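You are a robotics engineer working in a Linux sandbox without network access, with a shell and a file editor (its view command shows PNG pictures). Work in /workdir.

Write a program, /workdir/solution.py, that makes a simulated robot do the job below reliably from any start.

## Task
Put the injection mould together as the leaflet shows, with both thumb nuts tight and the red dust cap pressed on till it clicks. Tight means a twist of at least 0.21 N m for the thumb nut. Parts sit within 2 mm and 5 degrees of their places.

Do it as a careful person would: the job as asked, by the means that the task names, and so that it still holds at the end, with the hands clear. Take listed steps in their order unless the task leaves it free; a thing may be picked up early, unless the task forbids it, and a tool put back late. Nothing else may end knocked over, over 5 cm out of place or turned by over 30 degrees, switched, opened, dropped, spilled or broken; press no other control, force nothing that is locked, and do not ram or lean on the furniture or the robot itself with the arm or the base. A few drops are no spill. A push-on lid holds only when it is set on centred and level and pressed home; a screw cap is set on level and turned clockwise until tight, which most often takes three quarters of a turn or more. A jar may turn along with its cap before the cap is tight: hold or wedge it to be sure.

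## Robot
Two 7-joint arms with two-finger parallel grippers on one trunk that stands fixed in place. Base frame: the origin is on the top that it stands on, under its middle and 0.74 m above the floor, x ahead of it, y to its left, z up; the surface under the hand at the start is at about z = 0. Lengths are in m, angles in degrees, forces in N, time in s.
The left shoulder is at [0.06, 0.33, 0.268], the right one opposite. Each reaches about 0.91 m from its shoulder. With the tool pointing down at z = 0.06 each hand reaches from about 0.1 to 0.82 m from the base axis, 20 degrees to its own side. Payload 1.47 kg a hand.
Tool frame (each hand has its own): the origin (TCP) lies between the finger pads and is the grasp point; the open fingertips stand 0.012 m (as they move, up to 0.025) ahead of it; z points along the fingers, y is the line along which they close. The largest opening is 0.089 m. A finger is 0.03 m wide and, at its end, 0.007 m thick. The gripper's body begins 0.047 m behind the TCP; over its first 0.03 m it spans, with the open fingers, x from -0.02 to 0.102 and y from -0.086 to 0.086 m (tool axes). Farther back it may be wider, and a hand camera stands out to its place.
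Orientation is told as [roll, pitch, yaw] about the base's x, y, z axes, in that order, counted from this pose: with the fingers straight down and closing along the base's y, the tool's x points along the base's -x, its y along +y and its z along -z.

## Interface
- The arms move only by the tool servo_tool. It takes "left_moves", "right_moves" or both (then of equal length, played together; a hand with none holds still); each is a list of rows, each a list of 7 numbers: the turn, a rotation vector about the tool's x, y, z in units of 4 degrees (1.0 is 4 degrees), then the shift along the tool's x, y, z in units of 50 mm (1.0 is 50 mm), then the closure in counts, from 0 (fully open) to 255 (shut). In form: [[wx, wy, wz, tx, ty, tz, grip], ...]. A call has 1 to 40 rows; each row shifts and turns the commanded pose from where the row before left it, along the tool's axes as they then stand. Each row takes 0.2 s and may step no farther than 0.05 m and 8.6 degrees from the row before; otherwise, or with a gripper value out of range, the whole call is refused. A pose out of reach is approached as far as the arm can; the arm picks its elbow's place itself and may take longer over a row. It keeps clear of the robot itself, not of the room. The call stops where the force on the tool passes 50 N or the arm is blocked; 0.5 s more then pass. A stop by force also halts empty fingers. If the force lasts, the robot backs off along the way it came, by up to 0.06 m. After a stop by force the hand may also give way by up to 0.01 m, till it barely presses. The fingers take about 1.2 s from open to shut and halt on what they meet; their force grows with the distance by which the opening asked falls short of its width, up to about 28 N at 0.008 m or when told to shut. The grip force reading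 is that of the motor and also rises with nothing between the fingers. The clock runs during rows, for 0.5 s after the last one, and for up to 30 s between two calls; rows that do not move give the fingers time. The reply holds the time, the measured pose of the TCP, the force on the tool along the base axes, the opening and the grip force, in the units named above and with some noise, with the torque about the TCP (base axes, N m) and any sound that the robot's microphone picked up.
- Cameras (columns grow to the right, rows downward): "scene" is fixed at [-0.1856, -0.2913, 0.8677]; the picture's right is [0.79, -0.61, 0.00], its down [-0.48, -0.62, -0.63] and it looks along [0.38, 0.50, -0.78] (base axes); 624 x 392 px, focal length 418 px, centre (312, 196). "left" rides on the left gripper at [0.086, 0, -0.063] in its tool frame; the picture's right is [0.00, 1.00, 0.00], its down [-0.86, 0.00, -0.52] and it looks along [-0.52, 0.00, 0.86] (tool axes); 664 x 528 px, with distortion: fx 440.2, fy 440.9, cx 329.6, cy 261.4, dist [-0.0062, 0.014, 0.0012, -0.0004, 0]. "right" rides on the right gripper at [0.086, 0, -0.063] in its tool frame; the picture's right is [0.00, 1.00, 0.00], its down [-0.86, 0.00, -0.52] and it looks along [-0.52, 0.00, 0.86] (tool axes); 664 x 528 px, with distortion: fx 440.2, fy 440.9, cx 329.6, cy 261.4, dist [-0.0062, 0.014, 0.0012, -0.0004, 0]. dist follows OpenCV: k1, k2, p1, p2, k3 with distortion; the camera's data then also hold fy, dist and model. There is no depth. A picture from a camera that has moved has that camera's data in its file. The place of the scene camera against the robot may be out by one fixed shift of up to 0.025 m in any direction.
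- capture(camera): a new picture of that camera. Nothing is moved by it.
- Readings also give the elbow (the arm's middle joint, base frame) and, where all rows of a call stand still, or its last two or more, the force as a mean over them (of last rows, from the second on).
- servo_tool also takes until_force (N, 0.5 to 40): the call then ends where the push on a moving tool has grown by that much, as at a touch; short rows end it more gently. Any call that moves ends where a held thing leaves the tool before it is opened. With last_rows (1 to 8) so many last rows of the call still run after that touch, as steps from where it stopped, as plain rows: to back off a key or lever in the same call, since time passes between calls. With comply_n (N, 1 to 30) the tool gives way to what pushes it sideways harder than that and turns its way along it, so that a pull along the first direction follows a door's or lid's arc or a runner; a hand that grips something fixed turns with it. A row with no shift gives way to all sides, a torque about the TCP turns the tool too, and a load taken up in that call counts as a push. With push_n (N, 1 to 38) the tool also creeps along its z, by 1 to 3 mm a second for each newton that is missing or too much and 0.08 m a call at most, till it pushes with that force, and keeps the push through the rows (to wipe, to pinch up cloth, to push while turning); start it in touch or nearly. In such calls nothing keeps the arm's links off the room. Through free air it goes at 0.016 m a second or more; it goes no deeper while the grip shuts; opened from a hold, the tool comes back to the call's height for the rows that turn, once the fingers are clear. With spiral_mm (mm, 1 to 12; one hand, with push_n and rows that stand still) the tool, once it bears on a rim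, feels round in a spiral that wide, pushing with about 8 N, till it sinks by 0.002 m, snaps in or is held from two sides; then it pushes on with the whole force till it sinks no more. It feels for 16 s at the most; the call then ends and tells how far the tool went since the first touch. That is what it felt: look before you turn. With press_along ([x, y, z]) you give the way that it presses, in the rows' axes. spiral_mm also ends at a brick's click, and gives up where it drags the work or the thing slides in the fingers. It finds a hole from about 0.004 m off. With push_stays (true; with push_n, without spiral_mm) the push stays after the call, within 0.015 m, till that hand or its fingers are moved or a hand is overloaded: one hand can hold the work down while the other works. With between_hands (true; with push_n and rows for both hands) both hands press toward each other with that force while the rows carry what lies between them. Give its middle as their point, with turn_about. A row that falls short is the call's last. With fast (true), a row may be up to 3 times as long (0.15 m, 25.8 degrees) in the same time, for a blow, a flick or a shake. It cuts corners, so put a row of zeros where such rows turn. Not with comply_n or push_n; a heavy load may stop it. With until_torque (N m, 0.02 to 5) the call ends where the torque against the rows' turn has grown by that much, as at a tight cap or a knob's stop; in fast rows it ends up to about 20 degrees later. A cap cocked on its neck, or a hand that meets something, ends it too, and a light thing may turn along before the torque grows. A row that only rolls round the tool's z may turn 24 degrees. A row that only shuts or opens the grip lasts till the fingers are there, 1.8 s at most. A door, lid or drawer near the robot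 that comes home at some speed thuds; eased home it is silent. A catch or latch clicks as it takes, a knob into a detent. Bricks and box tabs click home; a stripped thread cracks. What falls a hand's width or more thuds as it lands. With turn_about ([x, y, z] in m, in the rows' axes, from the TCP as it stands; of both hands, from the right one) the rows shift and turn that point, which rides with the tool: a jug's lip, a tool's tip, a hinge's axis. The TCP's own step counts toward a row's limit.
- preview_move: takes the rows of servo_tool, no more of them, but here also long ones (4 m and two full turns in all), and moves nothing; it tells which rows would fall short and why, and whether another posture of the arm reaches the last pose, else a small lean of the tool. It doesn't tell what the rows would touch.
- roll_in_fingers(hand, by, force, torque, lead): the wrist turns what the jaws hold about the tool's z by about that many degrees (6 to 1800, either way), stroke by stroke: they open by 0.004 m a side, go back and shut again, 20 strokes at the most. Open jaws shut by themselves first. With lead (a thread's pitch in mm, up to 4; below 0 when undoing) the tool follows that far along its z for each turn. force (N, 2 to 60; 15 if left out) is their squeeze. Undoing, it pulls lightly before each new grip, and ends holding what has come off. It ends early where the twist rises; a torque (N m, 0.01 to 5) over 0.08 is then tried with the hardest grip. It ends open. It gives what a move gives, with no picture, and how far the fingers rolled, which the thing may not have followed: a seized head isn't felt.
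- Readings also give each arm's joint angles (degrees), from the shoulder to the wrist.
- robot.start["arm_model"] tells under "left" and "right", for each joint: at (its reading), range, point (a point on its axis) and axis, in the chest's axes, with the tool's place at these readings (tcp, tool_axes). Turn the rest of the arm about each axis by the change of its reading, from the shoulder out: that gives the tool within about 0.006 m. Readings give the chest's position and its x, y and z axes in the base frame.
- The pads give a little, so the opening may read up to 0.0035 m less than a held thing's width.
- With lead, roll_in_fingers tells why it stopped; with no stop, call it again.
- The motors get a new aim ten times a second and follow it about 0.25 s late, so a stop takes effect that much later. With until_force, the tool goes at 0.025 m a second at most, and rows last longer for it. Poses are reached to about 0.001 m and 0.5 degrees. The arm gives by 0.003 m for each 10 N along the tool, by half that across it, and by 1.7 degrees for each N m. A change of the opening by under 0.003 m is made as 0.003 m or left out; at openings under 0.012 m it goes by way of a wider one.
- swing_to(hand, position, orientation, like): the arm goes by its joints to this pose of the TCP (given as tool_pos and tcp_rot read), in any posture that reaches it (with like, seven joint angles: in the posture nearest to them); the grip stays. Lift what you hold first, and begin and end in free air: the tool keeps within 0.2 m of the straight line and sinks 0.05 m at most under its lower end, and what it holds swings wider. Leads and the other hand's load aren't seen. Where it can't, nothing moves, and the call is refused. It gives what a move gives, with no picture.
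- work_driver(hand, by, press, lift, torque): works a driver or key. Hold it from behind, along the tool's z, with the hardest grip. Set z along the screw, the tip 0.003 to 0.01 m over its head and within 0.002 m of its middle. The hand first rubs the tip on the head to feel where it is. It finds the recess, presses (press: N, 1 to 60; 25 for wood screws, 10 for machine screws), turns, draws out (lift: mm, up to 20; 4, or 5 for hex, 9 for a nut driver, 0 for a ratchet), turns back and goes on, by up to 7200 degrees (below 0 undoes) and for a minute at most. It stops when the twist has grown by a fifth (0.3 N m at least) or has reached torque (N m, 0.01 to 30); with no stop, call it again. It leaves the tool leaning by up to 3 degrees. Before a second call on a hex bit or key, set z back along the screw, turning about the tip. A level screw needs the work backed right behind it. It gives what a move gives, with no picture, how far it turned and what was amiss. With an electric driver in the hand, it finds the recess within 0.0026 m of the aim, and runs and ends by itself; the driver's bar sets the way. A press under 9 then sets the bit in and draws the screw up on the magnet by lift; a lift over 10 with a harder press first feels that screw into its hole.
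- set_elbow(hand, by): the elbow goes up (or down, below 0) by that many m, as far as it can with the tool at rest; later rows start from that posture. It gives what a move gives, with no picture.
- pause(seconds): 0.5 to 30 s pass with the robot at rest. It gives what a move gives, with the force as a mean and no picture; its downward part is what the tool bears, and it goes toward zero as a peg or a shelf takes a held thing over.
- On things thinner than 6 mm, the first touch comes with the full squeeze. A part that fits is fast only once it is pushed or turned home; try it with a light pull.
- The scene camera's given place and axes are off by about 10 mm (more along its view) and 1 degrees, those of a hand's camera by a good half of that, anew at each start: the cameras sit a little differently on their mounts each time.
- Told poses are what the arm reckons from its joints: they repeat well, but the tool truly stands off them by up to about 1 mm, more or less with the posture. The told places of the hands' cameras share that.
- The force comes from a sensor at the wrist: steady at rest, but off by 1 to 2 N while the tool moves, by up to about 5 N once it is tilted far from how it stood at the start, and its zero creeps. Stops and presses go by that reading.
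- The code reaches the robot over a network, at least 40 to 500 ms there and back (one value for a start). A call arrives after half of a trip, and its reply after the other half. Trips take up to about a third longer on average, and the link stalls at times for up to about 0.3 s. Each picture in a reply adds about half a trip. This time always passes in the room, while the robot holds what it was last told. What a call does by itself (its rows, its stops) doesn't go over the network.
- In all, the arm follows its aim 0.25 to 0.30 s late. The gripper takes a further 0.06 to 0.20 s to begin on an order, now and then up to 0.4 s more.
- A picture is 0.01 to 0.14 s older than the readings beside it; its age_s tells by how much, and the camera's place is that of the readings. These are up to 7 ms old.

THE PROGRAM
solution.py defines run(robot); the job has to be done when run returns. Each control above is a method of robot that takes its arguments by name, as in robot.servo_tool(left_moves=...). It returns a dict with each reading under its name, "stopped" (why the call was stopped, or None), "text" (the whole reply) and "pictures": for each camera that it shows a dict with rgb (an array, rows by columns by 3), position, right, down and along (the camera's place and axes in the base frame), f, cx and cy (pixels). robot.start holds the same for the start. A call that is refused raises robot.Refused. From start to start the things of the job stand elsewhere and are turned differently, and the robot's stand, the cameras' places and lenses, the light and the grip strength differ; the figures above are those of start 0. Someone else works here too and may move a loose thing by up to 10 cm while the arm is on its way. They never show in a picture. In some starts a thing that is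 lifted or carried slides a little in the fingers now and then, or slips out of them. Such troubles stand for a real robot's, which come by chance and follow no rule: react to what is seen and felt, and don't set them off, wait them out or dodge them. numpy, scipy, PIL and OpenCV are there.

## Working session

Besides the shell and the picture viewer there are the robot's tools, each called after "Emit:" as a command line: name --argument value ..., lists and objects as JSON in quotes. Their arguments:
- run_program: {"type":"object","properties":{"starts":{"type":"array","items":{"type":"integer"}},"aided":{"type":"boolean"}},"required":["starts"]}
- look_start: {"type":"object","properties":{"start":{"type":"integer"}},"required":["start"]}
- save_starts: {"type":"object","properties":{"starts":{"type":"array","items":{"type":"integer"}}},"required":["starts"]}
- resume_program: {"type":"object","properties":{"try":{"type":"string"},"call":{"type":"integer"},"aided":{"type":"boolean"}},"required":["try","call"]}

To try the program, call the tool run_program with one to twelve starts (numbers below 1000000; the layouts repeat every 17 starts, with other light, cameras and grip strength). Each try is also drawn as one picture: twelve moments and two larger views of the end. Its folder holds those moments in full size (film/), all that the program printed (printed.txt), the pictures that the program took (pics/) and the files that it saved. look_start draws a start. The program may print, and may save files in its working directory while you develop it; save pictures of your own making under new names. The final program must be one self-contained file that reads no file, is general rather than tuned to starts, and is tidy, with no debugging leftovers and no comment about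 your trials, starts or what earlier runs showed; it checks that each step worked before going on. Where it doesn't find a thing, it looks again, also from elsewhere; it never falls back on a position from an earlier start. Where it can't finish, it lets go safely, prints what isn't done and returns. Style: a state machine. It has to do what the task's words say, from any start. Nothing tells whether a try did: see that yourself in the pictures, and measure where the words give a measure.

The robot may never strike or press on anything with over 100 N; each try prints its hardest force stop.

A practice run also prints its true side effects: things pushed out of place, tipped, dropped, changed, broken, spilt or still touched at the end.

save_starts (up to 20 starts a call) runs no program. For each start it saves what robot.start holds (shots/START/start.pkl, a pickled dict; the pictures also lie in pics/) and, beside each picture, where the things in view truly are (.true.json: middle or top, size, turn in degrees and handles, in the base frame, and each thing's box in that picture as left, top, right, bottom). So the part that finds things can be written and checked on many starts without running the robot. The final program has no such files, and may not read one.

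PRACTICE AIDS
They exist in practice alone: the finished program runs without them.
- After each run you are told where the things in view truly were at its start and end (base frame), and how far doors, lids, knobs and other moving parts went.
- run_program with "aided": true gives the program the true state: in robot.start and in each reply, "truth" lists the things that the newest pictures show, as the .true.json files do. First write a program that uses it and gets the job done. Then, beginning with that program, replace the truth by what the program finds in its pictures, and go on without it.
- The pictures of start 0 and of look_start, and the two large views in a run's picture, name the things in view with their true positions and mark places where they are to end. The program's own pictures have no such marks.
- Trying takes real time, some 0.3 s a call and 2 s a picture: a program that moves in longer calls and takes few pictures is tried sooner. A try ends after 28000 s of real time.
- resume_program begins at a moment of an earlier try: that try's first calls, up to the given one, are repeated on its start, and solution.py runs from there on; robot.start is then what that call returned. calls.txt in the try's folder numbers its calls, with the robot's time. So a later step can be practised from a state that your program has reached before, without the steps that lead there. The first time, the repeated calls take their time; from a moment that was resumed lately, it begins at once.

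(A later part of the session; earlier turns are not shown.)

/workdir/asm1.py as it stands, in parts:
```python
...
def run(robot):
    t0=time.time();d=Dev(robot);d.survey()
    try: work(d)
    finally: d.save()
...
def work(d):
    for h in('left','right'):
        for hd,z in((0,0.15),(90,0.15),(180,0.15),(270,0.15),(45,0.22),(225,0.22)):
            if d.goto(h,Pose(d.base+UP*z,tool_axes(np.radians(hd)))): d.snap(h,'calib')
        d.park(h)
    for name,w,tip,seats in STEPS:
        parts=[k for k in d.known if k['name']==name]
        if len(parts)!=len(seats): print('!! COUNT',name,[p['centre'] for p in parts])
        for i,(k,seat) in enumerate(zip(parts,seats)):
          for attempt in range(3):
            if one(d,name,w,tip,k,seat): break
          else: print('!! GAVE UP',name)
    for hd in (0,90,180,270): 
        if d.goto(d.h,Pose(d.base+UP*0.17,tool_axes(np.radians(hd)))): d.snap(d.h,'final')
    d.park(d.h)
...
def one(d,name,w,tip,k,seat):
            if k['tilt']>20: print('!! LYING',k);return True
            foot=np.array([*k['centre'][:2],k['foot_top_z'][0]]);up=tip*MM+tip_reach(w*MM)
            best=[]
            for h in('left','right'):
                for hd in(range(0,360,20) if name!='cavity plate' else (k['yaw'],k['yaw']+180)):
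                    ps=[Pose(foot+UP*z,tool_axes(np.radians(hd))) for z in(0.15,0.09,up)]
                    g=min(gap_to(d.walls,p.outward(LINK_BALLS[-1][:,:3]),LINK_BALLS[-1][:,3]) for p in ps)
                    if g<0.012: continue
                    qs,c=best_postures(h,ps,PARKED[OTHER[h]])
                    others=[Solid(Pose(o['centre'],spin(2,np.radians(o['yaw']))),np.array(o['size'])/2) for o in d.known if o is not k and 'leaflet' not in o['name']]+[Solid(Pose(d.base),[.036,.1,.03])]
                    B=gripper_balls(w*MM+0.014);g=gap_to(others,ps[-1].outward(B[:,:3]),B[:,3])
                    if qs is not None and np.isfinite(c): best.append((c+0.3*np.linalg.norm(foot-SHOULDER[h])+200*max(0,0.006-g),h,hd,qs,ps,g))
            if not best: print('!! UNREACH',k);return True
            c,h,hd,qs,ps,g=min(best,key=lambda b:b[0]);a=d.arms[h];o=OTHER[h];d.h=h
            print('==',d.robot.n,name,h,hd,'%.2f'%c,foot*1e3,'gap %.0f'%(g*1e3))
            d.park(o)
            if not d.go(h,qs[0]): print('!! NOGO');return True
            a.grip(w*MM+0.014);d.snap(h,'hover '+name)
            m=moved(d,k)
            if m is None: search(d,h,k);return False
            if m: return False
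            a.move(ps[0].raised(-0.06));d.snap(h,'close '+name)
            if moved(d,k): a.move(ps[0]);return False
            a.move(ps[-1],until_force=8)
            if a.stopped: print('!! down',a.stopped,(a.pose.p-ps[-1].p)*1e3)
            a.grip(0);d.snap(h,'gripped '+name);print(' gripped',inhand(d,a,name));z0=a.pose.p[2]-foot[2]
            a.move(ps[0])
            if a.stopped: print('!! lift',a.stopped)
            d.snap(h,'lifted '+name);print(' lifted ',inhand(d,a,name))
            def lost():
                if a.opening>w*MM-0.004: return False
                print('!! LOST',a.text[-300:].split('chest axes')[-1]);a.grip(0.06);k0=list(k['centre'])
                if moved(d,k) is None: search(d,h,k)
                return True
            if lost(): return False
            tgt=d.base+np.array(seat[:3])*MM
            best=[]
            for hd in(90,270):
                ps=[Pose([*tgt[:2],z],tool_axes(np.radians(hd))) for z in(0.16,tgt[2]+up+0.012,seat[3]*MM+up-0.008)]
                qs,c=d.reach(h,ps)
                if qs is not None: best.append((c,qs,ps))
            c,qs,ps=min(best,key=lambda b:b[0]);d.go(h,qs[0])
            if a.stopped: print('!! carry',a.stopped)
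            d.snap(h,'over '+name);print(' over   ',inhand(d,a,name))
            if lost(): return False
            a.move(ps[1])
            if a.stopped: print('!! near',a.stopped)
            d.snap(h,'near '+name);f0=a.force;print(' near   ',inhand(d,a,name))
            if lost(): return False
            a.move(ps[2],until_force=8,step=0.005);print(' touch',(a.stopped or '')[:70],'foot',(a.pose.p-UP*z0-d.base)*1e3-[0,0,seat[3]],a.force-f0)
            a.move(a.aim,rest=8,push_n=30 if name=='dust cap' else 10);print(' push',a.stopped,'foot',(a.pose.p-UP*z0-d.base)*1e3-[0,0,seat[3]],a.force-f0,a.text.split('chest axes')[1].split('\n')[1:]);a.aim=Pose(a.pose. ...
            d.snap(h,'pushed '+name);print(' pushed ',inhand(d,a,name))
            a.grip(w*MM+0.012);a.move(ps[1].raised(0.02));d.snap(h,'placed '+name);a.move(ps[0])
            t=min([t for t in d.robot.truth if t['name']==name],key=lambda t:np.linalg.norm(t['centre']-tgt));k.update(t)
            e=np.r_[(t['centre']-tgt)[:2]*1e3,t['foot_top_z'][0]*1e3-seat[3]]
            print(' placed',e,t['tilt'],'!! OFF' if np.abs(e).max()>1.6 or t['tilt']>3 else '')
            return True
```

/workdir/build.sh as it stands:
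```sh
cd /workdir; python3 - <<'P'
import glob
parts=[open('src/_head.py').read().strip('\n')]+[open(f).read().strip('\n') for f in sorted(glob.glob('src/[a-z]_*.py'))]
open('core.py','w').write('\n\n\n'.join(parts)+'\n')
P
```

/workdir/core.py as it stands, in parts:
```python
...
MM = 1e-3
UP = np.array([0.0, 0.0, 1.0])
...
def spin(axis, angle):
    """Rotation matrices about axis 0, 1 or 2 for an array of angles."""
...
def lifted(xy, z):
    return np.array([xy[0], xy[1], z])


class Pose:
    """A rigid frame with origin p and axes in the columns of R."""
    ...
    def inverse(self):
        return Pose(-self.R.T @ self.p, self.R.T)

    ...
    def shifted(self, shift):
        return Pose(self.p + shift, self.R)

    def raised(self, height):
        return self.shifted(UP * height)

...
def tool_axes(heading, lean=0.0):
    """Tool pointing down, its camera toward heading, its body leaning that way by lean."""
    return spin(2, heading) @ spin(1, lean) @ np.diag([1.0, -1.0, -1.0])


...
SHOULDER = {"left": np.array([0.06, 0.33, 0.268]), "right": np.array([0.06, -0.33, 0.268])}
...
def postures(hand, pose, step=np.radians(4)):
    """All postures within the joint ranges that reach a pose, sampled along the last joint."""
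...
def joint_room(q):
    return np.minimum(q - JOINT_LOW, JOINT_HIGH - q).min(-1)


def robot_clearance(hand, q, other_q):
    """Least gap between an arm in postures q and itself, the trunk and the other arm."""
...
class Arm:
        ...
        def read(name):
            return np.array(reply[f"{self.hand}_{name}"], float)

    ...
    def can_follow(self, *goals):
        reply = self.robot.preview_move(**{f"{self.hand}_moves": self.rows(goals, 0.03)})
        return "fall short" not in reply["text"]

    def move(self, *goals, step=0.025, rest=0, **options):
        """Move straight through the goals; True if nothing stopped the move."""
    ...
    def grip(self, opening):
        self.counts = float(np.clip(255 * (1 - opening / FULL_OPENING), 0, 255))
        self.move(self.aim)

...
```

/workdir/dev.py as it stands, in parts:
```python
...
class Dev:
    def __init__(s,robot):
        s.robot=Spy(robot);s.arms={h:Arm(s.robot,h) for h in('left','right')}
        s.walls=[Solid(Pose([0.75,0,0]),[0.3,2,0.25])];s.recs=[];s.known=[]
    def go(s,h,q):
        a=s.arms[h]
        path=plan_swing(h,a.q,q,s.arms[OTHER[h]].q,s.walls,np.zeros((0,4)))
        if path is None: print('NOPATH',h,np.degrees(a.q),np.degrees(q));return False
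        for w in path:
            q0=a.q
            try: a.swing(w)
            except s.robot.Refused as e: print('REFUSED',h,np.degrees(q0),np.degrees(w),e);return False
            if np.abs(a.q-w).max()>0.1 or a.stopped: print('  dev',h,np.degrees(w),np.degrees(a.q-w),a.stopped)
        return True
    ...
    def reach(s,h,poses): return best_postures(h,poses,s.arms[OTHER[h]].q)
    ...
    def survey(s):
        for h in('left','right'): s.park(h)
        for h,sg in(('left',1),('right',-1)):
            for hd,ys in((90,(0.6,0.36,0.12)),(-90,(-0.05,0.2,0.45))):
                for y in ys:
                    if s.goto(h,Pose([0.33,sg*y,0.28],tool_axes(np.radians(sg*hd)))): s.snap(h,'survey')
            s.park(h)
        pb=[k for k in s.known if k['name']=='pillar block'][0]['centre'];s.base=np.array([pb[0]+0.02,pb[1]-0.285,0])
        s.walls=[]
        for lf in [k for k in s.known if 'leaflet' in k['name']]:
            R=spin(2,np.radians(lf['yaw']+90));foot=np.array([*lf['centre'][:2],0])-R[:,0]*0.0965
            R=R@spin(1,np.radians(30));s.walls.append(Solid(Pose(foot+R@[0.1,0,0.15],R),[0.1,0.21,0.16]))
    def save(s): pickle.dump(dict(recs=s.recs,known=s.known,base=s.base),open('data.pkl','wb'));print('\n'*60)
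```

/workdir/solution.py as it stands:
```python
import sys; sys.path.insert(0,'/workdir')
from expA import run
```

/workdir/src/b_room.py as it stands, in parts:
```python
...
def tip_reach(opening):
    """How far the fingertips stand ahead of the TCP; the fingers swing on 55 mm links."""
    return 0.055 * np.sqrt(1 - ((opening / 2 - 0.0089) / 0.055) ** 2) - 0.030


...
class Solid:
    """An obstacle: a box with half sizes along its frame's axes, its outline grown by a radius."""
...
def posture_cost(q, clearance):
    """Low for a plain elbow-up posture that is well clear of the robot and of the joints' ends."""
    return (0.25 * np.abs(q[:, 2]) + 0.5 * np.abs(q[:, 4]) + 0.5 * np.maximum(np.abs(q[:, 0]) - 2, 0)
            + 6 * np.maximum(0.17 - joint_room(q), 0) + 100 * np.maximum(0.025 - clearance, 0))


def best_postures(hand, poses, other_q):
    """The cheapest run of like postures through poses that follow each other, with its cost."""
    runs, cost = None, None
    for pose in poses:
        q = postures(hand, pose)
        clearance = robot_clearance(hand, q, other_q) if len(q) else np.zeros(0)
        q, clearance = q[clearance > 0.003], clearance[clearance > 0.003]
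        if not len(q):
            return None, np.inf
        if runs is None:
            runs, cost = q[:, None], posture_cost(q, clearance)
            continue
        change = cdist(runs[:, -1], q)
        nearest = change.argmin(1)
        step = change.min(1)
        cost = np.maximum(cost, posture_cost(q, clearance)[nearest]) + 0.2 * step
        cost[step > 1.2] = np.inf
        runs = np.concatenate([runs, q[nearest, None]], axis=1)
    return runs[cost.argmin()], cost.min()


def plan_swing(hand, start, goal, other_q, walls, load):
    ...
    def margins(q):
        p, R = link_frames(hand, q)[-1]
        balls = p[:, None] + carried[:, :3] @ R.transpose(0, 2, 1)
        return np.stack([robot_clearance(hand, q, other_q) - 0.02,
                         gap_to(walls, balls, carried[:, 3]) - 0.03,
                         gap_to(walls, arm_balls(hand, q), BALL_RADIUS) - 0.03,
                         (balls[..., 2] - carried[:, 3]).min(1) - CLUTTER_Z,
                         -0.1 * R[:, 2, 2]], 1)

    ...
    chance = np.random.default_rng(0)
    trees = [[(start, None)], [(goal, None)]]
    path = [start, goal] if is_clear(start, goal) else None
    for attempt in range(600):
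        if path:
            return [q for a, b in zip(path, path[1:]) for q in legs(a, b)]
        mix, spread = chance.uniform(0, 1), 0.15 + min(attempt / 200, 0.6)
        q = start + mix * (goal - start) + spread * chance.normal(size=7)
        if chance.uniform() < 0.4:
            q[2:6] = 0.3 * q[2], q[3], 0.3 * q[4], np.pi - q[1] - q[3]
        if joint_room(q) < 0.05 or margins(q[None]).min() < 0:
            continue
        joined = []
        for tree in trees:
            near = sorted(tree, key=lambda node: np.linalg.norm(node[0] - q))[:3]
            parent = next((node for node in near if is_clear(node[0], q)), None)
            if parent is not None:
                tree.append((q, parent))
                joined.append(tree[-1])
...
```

```bash
cd /workdir && python3 - <<'E'
s=open('src/b_room.py').read()
s=s.replace("""    return (0.25 * np.abs(q[:, 2]) + 0.5 * np.abs(q[:, 4]) + 0.5 * np.maximum(np.abs(q[:, 0]) - 2, 0)
            + 6 * np.maximum(0.17 - joint_room(q), 0) + 100 * np.maximum(0.025 - clearance, 0))""","""    return (0.25 * np.abs(q[:, 2]) + 0.5 * np.abs(q[:, 4]) + 0.5 * np.maximum(np.abs(q[:, 0]) - 2, 0)
            + 8 * np.maximum(0.2 - joint_room(q), 0) + 60 * np.maximum(0.05 - clearance, 0))""")
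s=s.replace("""        q = postures(hand, pose)
        clearance""","""        q = postures(hand, pose)
        q = q[(np.abs(q[:, [2, 4]]).max(1) < 1.4) & (q[:, 5] > 0.2)]
        clearance""")
s=s.replace("q[clearance > 0.003], clearance[clearance > 0.003]","q[clearance > 0.02], clearance[clearance > 0.02]")
s=s.replace("robot_clearance(hand, q, other_q) - 0.02,","robot_clearance(hand, q, other_q) - 0.045,")
s=s.replace("""        if chance.uniform() < 0.4:
            q[2:6] = 0.3 * q[2], q[3], 0.3 * q[4], np.pi - q[1] - q[3]
""","""        q[[2, 4, 5]] = 0.3 * q[2], 0.3 * q[4], np.pi - q[1] - q[3]
""")
s=s.replace("-0.1 * R[:, 2, 2]], 1)","0.1 * (-R[:, 2, 2] - 0.7)], 1)")
open('src/b_room.py','w').write(s)
s=open('dev.py').read()
s=s.replace("s.walls=[Solid(Pose([0.75,0,0]),[0.3,2,0.25])]","s.walls=[Solid(Pose([0.75,0,0]),[0.3,2,0.25]),Solid(Pose([1.6,0,0]),[1,3,3])]")
s=s.replace("        s.walls=[]\n","        s.walls=[Solid(Pose([s.base[0]+1.45,0,0]),[1,3,3]),Solid(Pose([s.base[0]+1.34,s.base[1]-1.65,0]),[1,1,3])]\n")
s=s.replace("""            if np.abs(a.q-w).max()>0.1 or a.stopped: print('  dev',h,np.degrees(w),np.degrees(a.q-w),a.stopped)""","""            if a.stopped: print('!! swing',h,np.degrees(w),np.degrees(a.q-w),a.stopped);return False""")
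s=s.replace(";print('\\n'*60)","")
open('dev.py','w').write(s)
s=open('asm1.py').read()
s=s.replace("t0=time.time();d=Dev(robot)","sys.stdout=open('log.txt','w',buffering=1);d=Dev(robot)")
s=s.replace("""                for hd in(range(0,360,20) if name!='cavity plate' else (k['yaw'],k['yaw']+180)):
                    ps=[Pose(foot+UP*z,tool_axes(np.radians(hd))) for z in(0.15,0.09,up)]
""","""                for hd,lean in[(hd,l) for hd in(range(0,360,15) if name!='cavity plate' else (k['yaw'],k['yaw']+180)) for l in(0,12,-12,20,-20,26,31)]:
                    if (h,hd,lean) in k.setdefault('bad',[]): continue
                    L=np.radians(lean);R=tool_axes(np.radians(hd),L);off=np.sign(lean)*0.006
                    tcp=foot+UP*(tip*MM+(0.015-abs(off))*abs(np.sin(L)))-R@[off,0,tip_reach(w*MM)]
                    ps=[Pose(lifted(tcp,z),R) for z in(0.15,0.09,tcp[2])]
""")
s=s.replace("best.append((c+0.3*np.linalg.norm(foot-SHOULDER[h])+200*max(0,0.006-g),h,hd,qs,ps,g))","best.append((c+abs(lean)/25+0.3*np.linalg.norm(foot-SHOULDER[h])+200*max(0,0.006-g),h,(hd,lean),qs,ps,g))")
s=s.replace("if not d.go(h,qs[0]): print('!! NOGO');return True","if not d.go(h,qs[0]) or not a.can_follow(ps[-1],ps[0]): print('!! NOGO',d.robot.last['text'][:200]);k['bad'].append((h,*hd));return False")
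s=s.replace("for attempt in range(3)","for attempt in range(5)")
s=s.replace("z0=a.pose.p[2]-foot[2]","held=ps[-1].inverse()@Pose(foot,spin(2,np.radians(hd[0])));FT=lambda:((a.pose@held).p-d.base)*1e3-np.array(seat)[[0,1,3]]")
s=s.replace("(a.pose.p-UP*z0-d.base)*1e3-[0,0,seat[3]]","FT()")
s=s.replace("""            for hd in(90,270):
                ps=[Pose([*tgt[:2],z],tool_axes(np.radians(hd))) for z in(0.16,tgt[2]+up+0.012,seat[3]*MM+up-0.008)]
                qs,c=d.reach(h,ps)
                if qs is not None: best.append((c,qs,ps))
""","""            for hd2 in((90,270) if hd[1]==0 or name=='cavity plate' else (0,180,30,150,210,330)):
                ps=[Pose([*tgt[:2],z],spin(2,np.radians(hd2)))@held.inverse() for z in(0.12,tgt[2]+0.012,seat[3]*MM-0.008)]
                qs,c=d.reach(h,ps)
                if qs is not None: best.append((c+0.01*len(best),qs,ps))
            if not best: print('!! NO PLACE');a.move(a.aim.raised(tcp[2]-0.15),until_force=5);a.grip(0.06);a.move(a.aim.raised(0.1));return True
""")
s=s.replace("""            a.move(ps[2],until_force=8,step=0.005);""","""            t=min([t for t in d.robot.truth if t['name']==name],key=lambda t:np.linalg.norm(t['centre']-a.pose.p));fix=lifted(tgt-t['centre'],0)*0.7;print(' fix',fix*1e3)
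            a.move(ps[1].shifted(fix-UP*0.006),ps[2].shifted(fix),until_force=8,step=0.005);""")
s=s.replace("""            a.move(a.aim,rest=8,push_n=30 if name=='dust cap' else 10);""","""            far=FT()[2]>6
            a.move(a.aim,rest=8,push_n=30 if name=='dust cap' else 10,**(dict(spiral_mm=3,press_along=(-a.aim.R[2]).tolist()) if far or hd[1] else {}));""")
s=s.replace("a.text.split('chest axes')[1].split('\\n')[1:]","a.text.split('chest axes')[1].split('\\n')[1:],[(n,v) for n,v in d.robot.last.items() if 'sound' in n or 'heard' in n]")
open('asm1.py','w').write(s)
E
sh build.sh; python3 -c "import asm1"; echo "import sys; sys.path.insert(0,'/workdir')
from asm1 import run" > solution.py
```

```text
(no output)
```

Emit:
run_program --starts '[4,5,7,8,9,10,11,12,13,14,15,16]' --aided true

```text
start 4: the program ran to its end; ended at 796 s after 571 calls; force stops 0; side effects: none; picture: runs/009_start4/film.png
truly, at the start (base frame, m): guide pillar middle [0.325, 0.275, 0.021], turned 4.0 degrees; guide pillar middle [0.176, 0.543, 0.021], turned -138.0 degrees; core insert middle [0.403, 0.282, 0.016], turned 8.0 degrees; core insert middle [0.444, 0.472, 0.016], turned 169.0 degrees; cavity plate middle [0.395, 0.037, 0.01], turned 67.0 degrees; sprue bush middle [0.091, -0.149, 0.02], turned -29.0 degrees; locating ring middle [0.419, -0.185, 0.005], turned -167.0 degrees; dust cap middle [0.174, 0.008, 0.006], turned -114.0 degrees; thumb nut middle [0.191, 0.136, 0.009], turned 45.0 degrees; thumb nut middle [0.347, -0.135, 0.009], turned -55.0 degrees; mould leaflet middle [0.589, 0.179, 0.133], turned -94.0 degrees; pillar block middle [0.26, 0.405, 0.008], turned -90.0 degrees; pin block middle [0.281, -0.184, 0.008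], turned -85.0 degrees
truly, at the end (base frame, m): guide pillar middle [0.296, 0.176, 0.033], turned 34.0 degrees; guide pillar middle [0.264, 0.176, 0.033], turned 100.0 degrees; guide pillar middle [0.296, 0.064, 0.033], turned 39.0 degrees; guide pillar middle [0.264, 0.064, 0.033], turned -45.0 degrees; core insert middle [0.28, 0.147, 0.028], turned 38.0 degrees; core pin middle [0.28, 0.147, 0.034], turned 108.0 degrees; core pin middle [0.28, 0.093, 0.034], turned -162.0 degrees; cavity plate middle [0.28, 0.12, 0.04], turned 90.0 degrees; sprue bush middle [0.281, 0.12, 0.05], turned 50.0 degrees; locating ring middle [0.281, 0.12, 0.055], turned 117.0 degrees; dust cap middle [0.281, 0.12, 0.067], turned -81.0 degrees; thumb nut middle [0.28, 0.203, 0.067], turned 111.0 degrees; thumb nut middle [0.28, 0.037, 0.067], turned -157.0 degrees; new impeller middle [0.06, 0.755, 0.007], turned -90.0 degrees; yellow scrap tray middle [0.27, 0.795, 0.013], turned -90.0 degrees

start 5: the program ran to its end; ended at 855 s after 552 calls; force stops 0; side effects: none; picture: runs/009_start5/film.png
truly, at the start (base frame, m): guide pillar middle [0.168, 0.249, 0.021], turned 83.0 degrees; guide pillar middle [0.392, 0.272, 0.021], turned 135.0 degrees; guide pillar middle [0.276, 0.451, 0.021], turned 160.0 degrees; guide pillar middle [0.142, 0.046, 0.021], turned 144.0 degrees; core insert middle [0.183, 0.093, 0.016], turned 3.0 degrees; core insert middle [0.118, 0.136, 0.016], turned -10.0 degrees; cavity plate middle [0.389, -0.062, 0.01], turned 86.0 degrees; sprue bush middle [0.266, -0.187, 0.02], turned 16.0 degrees; locating ring middle [0.432, 0.173, 0.005], turned -33.0 degrees; dust cap middle [0.275, -0.252, 0.006], turned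 -50.0 degrees; thumb nut middle [0.455, -0.365, 0.009], turned -21.0 degrees; thumb nut middle [0.4, -0.243, 0.009], turned -45.0 degrees; mould leaflet middle [0.594, -0.105, 0.133], turned -94.0 degrees; pillar block middle [0.26, 0.305, 0.008], turned -90.0 degrees; pin block middle [0.15, -0.123, 0.008], turned -88.0 degrees
truly, at the end (base frame, m): guide pillar middle [0.296, 0.076, 0.033], turned 124.0 degrees; guide pillar middle [0.264, 0.076, 0.033], turned 147.0 degrees; guide pillar middle [0.296, -0.036, 0.033], turned -154.0 degrees; guide pillar middle [0.264, -0.036, 0.033], turned -126.0 degrees; core pin middle [0.28, 0.047, 0.034], turned 46.0 degrees; core insert middle [0.28, -0.007, 0.028], turned -69.0 degrees; core pin middle [0.28, -0.007, 0.034], turned -27.0 degrees; cavity plate middle [0.281, 0.02, 0.04], turned -90.0 degrees; locating ring middle [0.281, 0.02, 0.055], turned 14.0 degrees; dust cap middle [0.281, 0.019, 0.067], turned -49.0 degrees; thumb nut middle [0.28, 0.103, 0.067], turned -34.0 degrees; thumb nut middle [0.28, -0.063, 0.067], turned -45.0 degrees; yellow scrap tray middle [0.27, 0.695, 0.013], turned -90.0 degrees

start 7: the program ran to its end; ended at 787 s after 567 calls; force stops 0; side effects: none; picture: runs/009_start7/film.png
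truly, at the start (base frame, m): guide pillar middle [0.406, 0.316, 0.021], turned 126.0 degrees; guide pillar middle [0.406, 0.376, 0.021], turned -170.0 degrees; guide pillar middle [0.327, -0.01, 0.021], turned 131.0 degrees; core insert middle [0.429, 0.208, 0.016], turned -101.0 degrees; core pin middle [0.346, -0.123, 0.027], turned -119.0 degrees; core insert middle [0.324, 0.137, 0.016], turned -171.0 degrees; core pin middle [0.325, -0.162, 0.027], turned -119.0 degrees; cavity plate middle [0.413, 0.051, 0.01], turned -82.0 degrees; locating ring middle [0.331, -0.289, 0.005], turned -118.0 degrees; dust cap middle [0.434, -0.353, 0.006], turned -123.0 degrees; thumb nut middle [0.369, -0.448, 0.009], turned -92.0 degrees; thumb nut middle [0.233, -0.124, 0.009], turned -143.0 degrees; mould leaflet middle [0.598, 0.098, 0.133], turned -90.0 degrees; pin block middle [0.323, -0.165, 0.008], turned -119.0 degrees; pillar block middle [0.26, 0.305, 0.008], turned -90.0 degrees
truly, at the end (base frame, m): guide pillar middle [0.296, -0.036, 0.033], turned 169.0 degrees; guide pillar middle [0.264, -0.036, 0.033], turned 82.0 degrees; core insert middle [0.28, -0.007, 0.028], turned -125.0 degrees; core pin middle [0.28, -0.007, 0.034], turned -59.0 degrees; cavity plate middle [0.281, 0.02, 0.04], turned 90.0 degrees; locating ring middle [0.281, 0.021, 0.055], turned -44.0 degrees; thumb nut middle [0.28, -0.063, 0.067], turned -83.0 degrees

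start 8: the program ran to its end; ended at 774 s after 565 calls; force stops 0; side effects: none; picture: runs/009_start8/film.png
truly, at the start (base frame, m): guide pillar middle [0.406, 0.307, 0.021], turned 11.0 degrees; guide pillar middle [0.214, 0.179, 0.021], turned 102.0 degrees; guide pillar middle [0.236, 0.46, 0.021], turned 20.0 degrees; guide pillar middle [0.187, 0.409, 0.021], turned 37.0 degrees; core insert middle [0.172, 0.089, 0.016], turned -109.0 degrees; core pin middle [0.258, -0.211, 0.027], turned -89.0 degrees; core insert middle [0.35, 0.379, 0.016], turned 69.0 degrees; cavity plate middle [0.343, -0.213, 0.01], turned 89.0 degrees; sprue bush middle [0.459, -0.369, 0.02], turned 116.0 degrees; locating ring middle [0.19, 0.024, 0.005], turned 26.0 degrees; dust cap middle [0.151, -0.263, 0.006], turned 37.0 degrees; thumb nut middle [0.377, -0.069, 0.009], turned -161.0 degrees; thumb nut middle [0.387, -0.369, 0.009], turned -157.0 degrees; mould leaflet middle [0.554, 0.054, 0.133], turned -86.0 degrees; pillar block middle [0.26, 0.305, 0.008], turned -90.0 degrees; pin block middle [0.259, -0.259, 0.008], turned -89.0 degrees
truly, at the end (base frame, m): guide pillar middle [0.296, 0.076, 0.033], turned 60.0 degrees; guide pillar middle [0.264, 0.076, 0.033], turned -160.0 degrees; guide pillar middle [0.296, -0.036, 0.033], turned -33.0 degrees; guide pillar middle [0.264, -0.036, 0.033], turned -11.0 degrees; core insert middle [0.28, 0.047, 0.028], turned 40.0 degrees; core pin middle [0.28, 0.047, 0.034], turned -146.0 degrees; core insert middle [0.28, -0.007, 0.028], turned 22.0 degrees; core pin middle [0.28, -0.007, 0.034], turned -74.0 degrees; cavity plate middle [0.279, 0.02, 0.04], turned 90.0 degrees; locating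 ring middle [0.279, 0.02, 0.055], turned 175.0 degrees; dust cap middle [0.279, 0.021, 0.067], turned 39.0 degrees; thumb nut middle [0.28, 0.103, 0.067], turned 50.0 degrees; thumb nut middle [0.28, -0.063, 0.067], turned -145.0 degrees; yellow scrap tray middle [0.27, 0.695, 0.013], turned -90.0 degrees

start 9: the program ran to its end; ended at 832 s after 547 calls; force stops 0; side effects: none; picture: runs/009_start9/film.png
truly, at the start (base frame, m): guide pillar middle [0.197, -0.014, 0.021], turned 27.0 degrees; guide pillar middle [0.32, 0.04, 0.021], turned 142.0 degrees; guide pillar middle [0.46, 0.077, 0.021], turned -130.0 degrees; guide pillar middle [0.437, -0.146, 0.021], turned -83.0 degrees; core insert middle [0.429, 0.213, 0.016], turned 22.0 degrees; core pin middle [0.211, -0.351, 0.027], turned -115.0 degrees; core insert middle [0.373, 0.027, 0.016], turned -53.0 degrees; cavity plate middle [0.158, -0.151, 0.01], turned 109.0 degrees; sprue bush middle [0.372, -0.237, 0.02], turned 31.0 degrees; locating ring middle [0.554, -0.367, 0.005], turned 69.0 degrees; dust cap middle [0.322, -0.36, 0.006], turned 60.0 degrees; thumb nut middle [0.397, -0.431, 0.009], turned 49.0 degrees; thumb nut middle [0.388, -0.496, 0.009], turned -65.0 degrees; mould leaflet middle [0.611, -0.034, 0.133], turned -90.0 degrees; pin block middle [0.191, -0.395, 0.008], turned -115.0 degrees; pillar block middle [0.26, 0.155, 0.008], turned -90.0 degrees
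truly, at the end (base frame, m): guide pillar middle [0.296, -0.074, 0.033], turned 104.0 degrees; guide pillar middle [0.264, -0.074, 0.033], turned -167.0 degrees; guide pillar middle [0.296, -0.186, 0.033], turned -123.0 degrees; guide pillar middle [0.264, -0.186, 0.033], turned -48.0 degrees; core insert middle [0.28, -0.104, 0.028], turned -70.0 degrees; core pin middle [0.28, -0.104, 0.034], turned -75.0 degrees; core insert middle [0.28, -0.158, 0.028], turned -41.0 degrees; core pin middle [0.28, -0.158, 0.034], turned -45.0 degrees; cavity plate middle [0.279, -0.13, 0.04], turned -90.0 degrees; dust cap middle [0.279, -0.13, 0.067], turned 90.0 degrees

start 10: the program ran to its end; ended at 883 s after 576 calls; force stops 0; side effects: none; picture: runs/009_start10/film.png
truly, at the start (base frame, m): guide pillar middle [0.345, 0.233, 0.021], turned 90.0 degrees; guide pillar middle [0.417, 0.25, 0.021], turned 60.0 degrees; guide pillar middle [0.205, 0.349, 0.021], turned -36.0 degrees; guide pillar middle [0.156, 0.256, 0.021], turned 10.0 degrees; core insert middle [0.223, 0.158, 0.016], turned 46.0 degrees; core insert middle [0.342, 0.284, 0.016], turned 170.0 degrees; cavity plate middle [0.398, 0.004, 0.01], turned 100.0 degrees; sprue bush middle [0.197, -0.077, 0.02], turned 100.0 degrees; locating ring middle [0.175, 0.048, 0.005], turned 77.0 degrees; dust cap middle [0.268, -0.142, 0.006], turned 18.0 degrees; thumb nut middle [0.27, -0.267, 0.009], turned 86.0 degrees; thumb nut middle [0.125, -0.18, 0.009], turned 165.0 degrees; mould leaflet middle [0.59, 0.024, 0.133], turned -88.0 degrees; pillar block middle [0.26, 0.305, 0.008], turned -90.0 degrees; pin block middle [0.36, -0.197, 0.008], turned -88.0 degrees
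truly, at the end (base frame, m): guide pillar middle [0.296, 0.076, 0.033], turned 61.0 degrees; guide pillar middle [0.264, 0.076, 0.033], turned -177.0 degrees; guide pillar middle [0.296, -0.036, 0.033], turned -65.0 degrees; guide pillar middle [0.264, -0.036, 0.033], turned 25.0 degrees; core pin middle [0.28, 0.047, 0.034], turned 77.0 degrees; core insert middle [0.28, -0.007, 0.028], turned -146.0 degrees; core pin middle [0.28, -0.007, 0.034], turned -58.0 degrees; cavity plate middle [0.28, 0.02, 0.04], turned 90.0 degrees; locating ring middle [0.28, 0.019, 0.055], turned 106.0 degrees; dust cap middle [0.28, 0.019, 0.067], turned 64.0 degrees; thumb nut middle [0.28, 0.103, 0.067], turned 175.0 degrees; thumb nut middle [0.28, -0.063, 0.067], turned -135.0 degrees; yellow scrap tray middle [0.27, 0.695, 0.013], turned -90.0 degrees

start 11: the program ran to its end; ended at 770 s after 595 calls; force stops 0; side effects: none; picture: runs/009_start11/film.png
truly, at the start (base frame, m): guide pillar middle [0.414, 0.309, 0.021], turned 168.0 degrees; guide pillar middle [0.454, 0.3, 0.021], turned -64.0 degrees; guide pillar middle [0.287, 0.154, 0.021], turned 46.0 degrees; guide pillar middle [0.372, 0.137, 0.021], turned 160.0 degrees; core insert middle [0.155, 0.05, 0.016], turned -144.0 degrees; core pin middle [0.193, -0.137, 0.027], turned -96.0 degrees; core insert middle [0.295, 0.257, 0.016], turned 61.0 degrees; core pin middle [0.188, -0.181, 0.027], turned -96.0 degrees; cavity plate middle [0.349, -0.093, 0.01], turned 66.0 degrees; sprue bush middle [0.363, -0.348, 0.02], turned 88.0 degrees; locating ring middle [0.423, -0.275, 0.005], turned 110.0 degrees; dust cap middle [0.337, -0.242, 0.006], turned -132.0 degrees; thumb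 nut middle [0.038, -0.208, 0.009], turned 147.0 degrees; thumb nut middle [0.358, -0.307, 0.009], turned 0.0 degrees; mould leaflet middle [0.566, -0.049, 0.133], turned -92.0 degrees; pillar block middle [0.21, 0.355, 0.008], turned -90.0 degrees
truly, at the end (base frame, m): guide pillar middle [0.246, 0.126, 0.033], turned -176.0 degrees; guide pillar middle [0.214, 0.126, 0.033], turned 130.0 degrees; guide pillar middle [0.246, 0.014, 0.033], turned 147.0 degrees; guide pillar middle [0.214, 0.014, 0.033], turned 10.0 degrees; core pin middle [0.23, 0.097, 0.034], turned 141.0 degrees; core pin middle [0.229, 0.043, 0.034], turned -13.0 degrees; cavity plate middle [0.23, 0.07, 0.04], turned -90.0 degrees; locating ring middle [0.231, 0.07, 0.055], turned 138.0 degrees; dust cap middle [0.231, 0.07, 0.067], turned -165.0 degrees; thumb nut middle [0.23, 0.153, 0.067], turned -157.0 degrees; thumb nut middle [0.23, -0.013, 0.066], turned -22.0 degrees

start 12: the program ran to its end; ended at 780 s after 581 calls; force stops 0; side effects: none; picture: runs/009_start12/film.png
truly, at the start (base frame, m): guide pillar middle [0.431, 0.157, 0.021], turned 74.0 degrees; guide pillar middle [0.275, 0.397, 0.021], turned -149.0 degrees; guide pillar middle [0.369, 0.254, 0.021], turned -117.0 degrees; core pin middle [0.369, -0.214, 0.027], turned -74.0 degrees; core insert middle [0.375, 0.127, 0.016], turned -161.0 degrees; core pin middle [0.381, -0.257, 0.027], turned -74.0 degrees; cavity plate middle [0.392, -0.049, 0.01], turned -97.0 degrees; sprue bush middle [0.458, -0.202, 0.02], turned 51.0 degrees; locating ring middle [0.381, -0.419, 0.005], turned -168.0 degrees; dust cap middle [0.185, -0.177, 0.006], turned 42.0 degrees; thumb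 nut middle [0.198, -0.118, 0.009], turned -14.0 degrees; thumb nut middle [0.166, -0.405, 0.009], turned 177.0 degrees; mould leaflet middle [0.602, -0.047, 0.133], turned -94.0 degrees; pin block middle [0.382, -0.26, 0.008], turned -74.0 degrees; pillar block middle [0.26, 0.255, 0.008], turned -90.0 degrees
truly, at the end (base frame, m): guide pillar middle [0.296, 0.026, 0.033], turned 104.0 degrees; guide pillar middle [0.264, 0.026, 0.033], turned -14.0 degrees; guide pillar middle [0.296, -0.086, 0.033], turned 153.0 degrees; guide pillar middle [0.264, -0.086, 0.033], turned -102.0 degrees; core insert middle [0.28, -0.057, 0.028], turned -4.0 degrees; core pin middle [0.28, -0.003, 0.034], turned -149.0 degrees; core pin middle [0.28, -0.057, 0.034], turned 16.0 degrees; cavity plate middle [0.281, -0.03, 0.04], turned -90.0 degrees; locating ring middle [0.281, -0.03, 0.055], turned -107.0 degrees; dust cap middle [0.281, -0.03, 0.067], turned 87.0 degrees; thumb nut middle [0.28, 0.053, 0.067], turned -89.0 degrees; thumb nut middle [0.28, -0.113, 0.067], turned -155.0 degrees

start 13: the program ran to its end; ended at 851 s after 576 calls; force stops 0; side effects: none; picture: runs/009_start13/film.png
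truly, at the start (base frame, m): guide pillar middle [0.474, 0.219, 0.021], turned 37.0 degrees; guide pillar middle [0.421, 0.269, 0.021], turned -105.0 degrees; guide pillar middle [0.4, 0.388, 0.021], turned 46.0 degrees; guide pillar middle [0.123, -0.025, 0.021], turned 113.0 degrees; core insert middle [0.481, 0.346, 0.016], turned 110.0 degrees; core insert middle [0.177, 0.047, 0.016], turned 175.0 degrees; cavity plate middle [0.394, 0.142, 0.01], turned 101.0 degrees; sprue bush middle [0.328, -0.169, 0.02], turned -177.0 degrees; locating ring middle [0.315, -0.357, 0.005], turned -36.0 degrees; dust cap middle [0.338, -0.099, 0.006], turned 108.0 degrees; thumb nut middle [0.405, -0.064, 0.009], turned -118.0 degrees; thumb nut middle [0.223, -0.328, 0.009], turned -97.0 degrees; mould leaflet middle [0.61, 0.019, 0.133], turned -92.0 degrees; pin block middle [0.195, -0.13, 0.008], turned -52.0 degrees; pillar block middle [0.26, 0.355, 0.008], turned -90.0 degrees
truly, at the end (base frame, m): guide pillar middle [0.296, 0.126, 0.033], turned -127.0 degrees; guide pillar middle [0.264, 0.126, 0.033], turned -14.0 degrees; guide pillar middle [0.296, 0.014, 0.033], turned -30.0 degrees; guide pillar middle [0.264, 0.014, 0.033], turned -143.0 degrees; core insert middle [0.28, 0.097, 0.028], turned 69.0 degrees; core pin middle [0.28, 0.097, 0.034], turned 11.0 degrees; core insert middle [0.28, 0.043, 0.028], turned -96.0 degrees; core pin middle [0.28, 0.043, 0.034], turned -109.0 degrees; cavity plate middle [0.281, 0.07, 0.04], turned -90.0 degrees; sprue bush middle [0.281, 0.071, 0.05], turned 19.0 degrees; locating ring middle [0.281, 0.07, 0.055], turned 54.0 degrees; dust cap middle [0.281, 0.071, 0.067], turned -176.0 degrees; thumb nut middle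 [0.28, 0.153, 0.067], turned 48.0 degrees; thumb nut middle [0.28, -0.013, 0.067], turned -24.0 degrees; yellow scrap tray middle [0.27, 0.745, 0.013], turned -90.0 degrees

start 14: the program ran to its end; ended at 854 s after 552 calls; force stops 1, the hardest at 50 N; side effects: none; picture: runs/009_start14/film.png
truly, at the start (base frame, m): guide pillar middle [0.298, 0.117, 0.021], turned 9.0 degrees; guide pillar middle [0.315, -0.154, 0.021], turned 176.0 degrees; guide pillar middle [0.402, -0.074, 0.021], turned 59.0 degrees; guide pillar middle [0.287, 0.2, 0.021], turned -93.0 degrees; core insert middle [0.158, -0.077, 0.016], turned -14.0 degrees; core pin middle [0.102, -0.439, 0.027], turned -120.0 degrees; core insert middle [0.287, 0.029, 0.016], turned 32.0 degrees; core pin middle [0.079, -0.477, 0.027], turned -120.0 degrees; cavity plate middle [0.35, -0.294, 0.01], turned 87.0 degrees; sprue bush middle [0.161, -0.579, 0.02], turned 78.0 degrees; locating ring middle [0.427, -0.409, 0.005], turned 42.0 degrees; dust cap middle [0.334, -0.631, 0.006], turned -72.0 degrees; thumb nut middle [0.27, -0.572, 0.009], turned 115.0 degrees; thumb nut middle [0.284, -0.504, 0.009], turned -106.0 degrees; mould leaflet middle [0.543, -0.132, 0.133], turned -91.0 degrees; pillar block middle [0.21, 0.055, 0.008], turned -90.0 degrees
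truly, at the end (base frame, m): guide pillar middle [0.246, -0.174, 0.033], turned 38.0 degrees; guide pillar middle [0.214, -0.174, 0.033], turned -95.0 degrees; guide pillar middle [0.246, -0.286, 0.033], turned 104.0 degrees; guide pillar middle [0.287, 0.2, 0.021], turned -96.0 degrees; core insert middle [0.229, -0.203, 0.028], turned -104.0 degrees; core pin middle [0.229, -0.204, 0.034], turned -45.0 degrees; core insert middle [0.231, -0.257, 0.028], turned -105.0 degrees; core pin middle [0.231, -0.257, 0.034], turned -27.0 degrees; cavity plate middle [0.23, -0.23, 0.04], turned -90.0 degrees; locating ring middle [0.23, -0.231, 0.055], turned -15.0 degrees; dust cap middle [0.23, -0.231, 0.067], turned -44.0 degrees; thumb nut middle [0.23, -0.147, 0.067], turned 149.0 degrees; thumb nut middle [0.23, -0.313, 0.067], turned -67.0 degrees

start 15: the program ran to its end; ended at 919 s after 577 calls; force stops 0; side effects: none; picture: runs/009_start15/film.png
truly, at the start (base frame, m): guide pillar middle [0.232, -0.051, 0.021], turned -144.0 degrees; guide pillar middle [0.336, 0.053, 0.021], turned 22.0 degrees; guide pillar middle [0.426, 0.221, 0.021], turned 146.0 degrees; core insert middle [0.322, -0.017, 0.016], turned -77.0 degrees; core pin middle [0.335, -0.444, 0.027], turned -88.0 degrees; core insert middle [0.355, 0.126, 0.016], turned 30.0 degrees; core pin middle [0.336, -0.488, 0.027], turned -88.0 degrees; cavity plate middle [0.406, -0.257, 0.01], turned -117.0 degrees; sprue bush middle [0.2, -0.268, 0.02], turned -129.0 degrees; locating ring middle [0.186, -0.178, 0.005], turned -42.0 degrees; dust cap middle [0.476, -0.569, 0.006], turned -59.0 degrees; thumb nut middle [0.167, -0.554, 0.009], turned 6.0 degrees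; thumb nut middle [0.285, -0.617, 0.009], turned 125.0 degrees; pin block middle [0.337, -0.492, 0.008], turned -88.0 degrees; pillar block middle [0.26, 0.105, 0.008], turned -90.0 degrees; mould leaflet middle [0.608, -0.206, 0.133], turned -90.0 degrees
truly, at the end (base frame, m): guide pillar middle [0.296, -0.124, 0.033], turned -147.0 degrees; guide pillar middle [0.264, -0.124, 0.033], turned 33.0 degrees; guide pillar middle [0.296, -0.236, 0.033], turned 169.0 degrees; guide pillar middle [0.264, -0.236, 0.033], turned 103.0 degrees; core insert middle [0.28, -0.153, 0.028], turned -167.0 degrees; core pin middle [0.28, -0.153, 0.034], turned 167.0 degrees; core pin middle [0.28, -0.207, 0.034], turned -87.0 degrees; cavity plate middle [0.281, -0.18, 0.04], turned 90.0 degrees; sprue bush middle [0.281, -0.181, 0.05], turned -152.0 degrees; locating ring middle [0.281, -0.181, 0.055], turned 16.0 degrees; dust cap middle [0.281, -0.181, 0.067], turned -88.0 degrees; thumb nut middle [0.28, -0.097, 0.067], turned 98.0 degrees; thumb nut middle [0.28, -0.263, 0.067], turned 157.0 degrees

start 16: the program ran to its end; ended at 979 s after 572 calls; force stops 0; side effects: none; picture: runs/009_start16/film.png
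truly, at the start (base frame, m): guide pillar middle [0.093, 0.233, 0.021], turned 16.0 degrees; guide pillar middle [0.304, 0.191, 0.021], turned -179.0 degrees; guide pillar middle [0.265, 0.123, 0.021], turned -146.0 degrees; guide pillar middle [0.456, 0.154, 0.021], turned 155.0 degrees; core insert middle [0.337, 0.311, 0.016], turned 97.0 degrees; core pin middle [0.284, -0.243, 0.027], turned -87.0 degrees; core insert middle [0.454, 0.224, 0.016], turned 145.0 degrees; core pin middle [0.286, -0.287, 0.027], turned -87.0 degrees; cavity plate middle [0.373, -0.008, 0.01], turned -80.0 degrees; sprue bush middle [0.434, -0.283, 0.02], turned -116.0 degrees; locating ring middle [0.176, -0.322, 0.005], turned -34.0 degrees; dust cap middle [0.471, -0.195, 0.006], turned 103.0 degrees; thumb nut middle [0.378, -0.156, 0.009], turned 41.0 degrees; thumb nut middle [0.204, -0.142, 0.009], turned -137.0 degrees; mould leaflet middle [0.609, -0.03, 0.133], turned -90.0 degrees; pin block middle [0.286, -0.291, 0.008], turned -87.0 degrees
truly, at the end (base frame, m): guide pillar middle [0.296, -0.086, 0.033], turned 34.0 degrees; guide pillar middle [0.264, -0.086, 0.033], turned -172.0 degrees; core insert middle [0.28, -0.057, 0.028], turned -31.0 degrees; core pin middle [0.28, -0.057, 0.034], turned -55.0 degrees; cavity plate middle [0.28, -0.03, 0.04], turned 90.0 degrees; sprue bush middle [0.28, -0.03, 0.05], turned -159.0 degrees; locating ring middle [0.28, -0.03, 0.055], turned -15.0 degrees; dust cap middle [0.28, -0.03, 0.067], turned 75.0 degrees; thumb nut middle [0.28, 0.053, 0.067], turned 38.0 degrees; thumb nut middle [0.28, -0.113, 0.067], turned 178.0 degrees
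```

```bash
cd /workdir; for r in runs/009*; do echo $r; grep -E '!!|REFUSED|NOPATH' $r/log.txt | cut -c1-200; done
```

```text
runs/009_start10
!! LOST : [[1.0, 0.0, 0.0], [0.0, 1.0, 0.0], [0.0, 0.0, 1.0]]
!! MOVED core insert [-36.  86.   0.] -5.0 0 [0.0, 0.032]
runs/009_start11
!! swing left [-62.7 -10.5  -4.9 138.5   9.3  52.3  44.7] [ -4.8  17.4 -15.4 -14.9   6.6  -8.4  65.8] stopped (left hand): the held thing left the tool; the commanded pose is now the measured one
!! carry stopped (left hand): the held thing left the tool; the commanded pose is now the measured one
!! LOST : [[1.0, 0.0, 0.0], [0.0, 1.0, 0.0], [0.0, 0.0, 1.0]]
!! MOVED thumb nut [44. 26.  0.] 16.0 0 [0.0, 0.018]
!! lift stopped in row 4 (right hand): the held thing left the tool; the commanded pose is now the measured one
!! LOST : [[1.0, 0.0, 0.0], [0.0, 1.0, 0.0], [0.0, 0.0, 1.0]]
!! MOVED thumb nut [1. 2. 0.] -11.0 0 [0.0, 0.018]
runs/009_start12
!! MOVED thumb nut [28. 84.  0.] 0.0 0 [0.0, 0.018]
runs/009_start13
!! LOST : [[1.0, 0.0, 0.0], [0.0, 1.0, 0.0], [0.0, 0.0, 1.0]]
!! MOVED thumb nut [-80. -58.   0.] 16.0 0 [0.0, 0.018]
runs/009_start14
!! NO PLACE
!! LOST : [[1.0, 0.0, 0.0], [0.0, 1.0, 0.0], [0.0, 0.0, 1.0]]
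!! MOVED thumb nut [-99.  -3.   0.] -14.0 0 [0.0, 0.018]
runs/009_start15
!! MOVED core insert [ 35. -36.   0.] 8.0 0 [0.0, 0.032]
runs/009_start16
!! lift stopped in row 3 (right hand): the held thing left the tool; the commanded pose is now the measured one
!! LOST : [[1.0, 0.0, 0.0], [0.0, 1.0, 0.0], [0.0, 0.0, 1.0]]
!! MOVED locating ring [-7. -7.  0.] 1.0 0 [0.0, 0.01]
runs/009_start4
runs/009_start5
runs/009_start7
runs/009_start8
!! MOVED core insert [-45.  72.   0.] -1.0 0 [0.0, 0.032]
runs/009_start9
!! swing right [ 52.1 -15.2  -0.  146.5  -0.   48.7 -37.9] [-52.5  -1.    1.1   0.9   0.1  -0.1 139.8] stopped (right hand): the held thing left the tool; the commanded pose is now the measured one
!! carry stopped (right hand): the held thing left the tool; the commanded pose is now the measured one
!! LOST : [[1.0, 0.0, 0.0], [0.0, 1.0, 0.0], [0.0, 0.0, 1.0]]
!! MOVED thumb nut [-112.   78.    4.] -22.0 90 [-0.005, 0.031]
!! LYING {'name': 'thumb nut', 'centre': [0.285, -0.353, 0.013], 'size': [0.028, 0.028, 0.018], 'yaw': 27.0, 'tilt': 90, 'foot_top_z': [-0.005, 0.031], 'bad': []}
!! MOVED dust cap [-99. -53.   0.] 30.0 0 [0.0, 0.013]
```

```bash
cd /workdir && cat > t11.py <<'E'
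import glob,re,numpy as np
for f in sorted(glob.glob('runs/009*/log.txt')):
    L=open(f).read().split('== ')[1:];out=[]
    for b in L:
        name=re.match(r'\d+ (\D+?) (left|right)',b).group(1)
        v=[(m[0],np.array(m[1].split(),float),int(m[2])) for m in re.findall(r' (gripped|lifted|over|near) +\[(.*?)\] tilt (\d+)',b)]
        if len(v)<2: continue
        d=[x[1]-v[0][1] for x in v[1:]]
        if max(np.abs(x).max() for x in d)>1.9 or max(x[2] for x in v)>1:
            out.append(name.split()[-1]+': '+' '.join(f"{x[0][0]}({e[0]:.0f},{e[2]:.0f},t{x[2]})" for x,e in zip(v[1:],d)))
    print(f.split('/')[1],' | '.join(out))
E
python3 t11.py; grep -h ' push' runs/009_start{4,16}/log.txt | grep -v pushed | cut -c1-420 | awk 'NR%3==0' ; grep -h -A9 'dust cap' runs/009_start4/log.txt | grep ' push ' | cut -c1-600; grep -B8 -A3 'NO PLACE' runs/009_start14/log.txt | cut -c1-200; grep -n -m1 -B9 'stops so far' runs/009_start14/log.txt | cut -c1-200
```

```text
009_start10 insert: l(-1,106,t0) | pillar: l(1,6,t1) o(2,7,t1) n(2,6,t1) | bush: l(0,0,t1) o(-1,3,t0) n(-1,3,t0)
009_start11 nut: l(0,0,t0) o(37,121,t0) | nut: l(0,84,t0)
009_start12 
009_start13 nut: l(51,105,t0)
009_start14 nut: l(0,120,t0)
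009_start15 pillar: l(-1,0,t0) o(1,3,t0) n(1,3,t0)
009_start16 ring: l(19,43,t0)
009_start4 
009_start5 pin: l(-0,-0,t1) o(-0,0,t1) n(-1,0,t1)
009_start7 
009_start8 
009_start9 nut: l(1,-0,t0) o(51,116,t90)
 push None foot [ 0.4  2.5 -0.4] [-2.1 -2.1  8.9] [] []
 push stopped in row 9 (left hand): it sank and bears again, or is held from two sides; the commanded pose is now the measured one foot [ 1.5  0.6 -3.1] [ 0.  -1.5  0.2] ['stopped in row 9 (left hand): it sank and bears again, or is held from two sides; the commanded pose is now the measured one'] []
 push None foot [ 0.7 -0.7  0.2] [-2.5  2.3  9.7] [] []
 push None foot [ 0.6 -0.3 -0.2] [-1.7  2.4 10.6] [] []
 push stopped in row 9 (left hand): it sank and bears again, or is held from two sides; the commanded pose is now the measured one foot [-0.6 -1.   0.4] [ 1.4 -0.7 -0.3] ['stopped in row 9 (left hand): it sank and bears again, or is held from two sides; the commanded pose is now the measured one'] []
 push None foot [ 0.5 -1.1 -1.9] [-2.2  2.3  9.9] [] []
 push None foot [-0.1 -0.3 -0.2] [-2.5  4.5 11. ] [] []
 push None foot [ 0.1  1.1 -2.8] [-3.3 -1.7  9.8] [] []
 push None foot [ 8.3  3.1 13.4] [4.5 2.1 5.1] [] []
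 push None foot [ 0.8  2.4 -1.9] [ -6.  -10.6  30.4] ['heard: snap'] [('heard', 'snap')]
 fix [0. 0. 0.]
 touch stopped in row 9 (right hand): the force on the tool changed by as muc foot [ 0.3 -0.3 -0.1] [-0.5 -0.3  1.1]
 push None foot [ 0.5 -0.3 -0.3] [-0.8 -0.5  9.7] [] []
 pushed  [ 0.2 -0.6 30.6] tilt 0 open 12.0
 placed [0. 0. 0.] 0 
== 323 guide pillar right (225, 0) 0.25 [287. 200.   0.] gap 66
 gripped [-0.1 -0.1 30.7] tilt 1 open 12.0
 lifted  [-0.1 -0.1 30.1] tilt 0 open 12.0
!! NO PLACE
== 342 cavity plate right (267.0, 0) 0.26 [ 350. -294.    0.] gap 25
 gripped [ 0.   0.9 14.5] tilt 0 open 58.0
 lifted  [ 0.1  0.3 14.2] tilt 0 open 58.0
130- pushed  [-0.2 -0.8 20.7] tilt 0 open 36.7
131- placed [ 0. -0.  0.] 0 
132-== 508 dust cap right (60, 0) 0.25 [ 334. -631.    0.] gap 221
133- gripped [-0.4 -0.5 20.5] tilt 0 open 27.5
134- lifted  [ 0.3  0.1 20.5] tilt 0 open 27.5
135- over    [-0.2 -0.2 20.7] tilt 0 open 27.5
136- near    [ 0.1  0.1 19.8] tilt 0 open 27.5
137- fix [-0.  0.  0.]
138- touch stopped in row 7 (right hand): the force on the tool changed by as muc foot [0.3 0.2 0.2] [ 0.5 -0.1 -1.3]
139: push stopped in row 4 (right hand): the force on the tool passed its limit at 50 N (the readings are from after the stop); the commanded pose is now the measured one foot [ 0.4 -0.3 -2.2] [-0.1 -
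```

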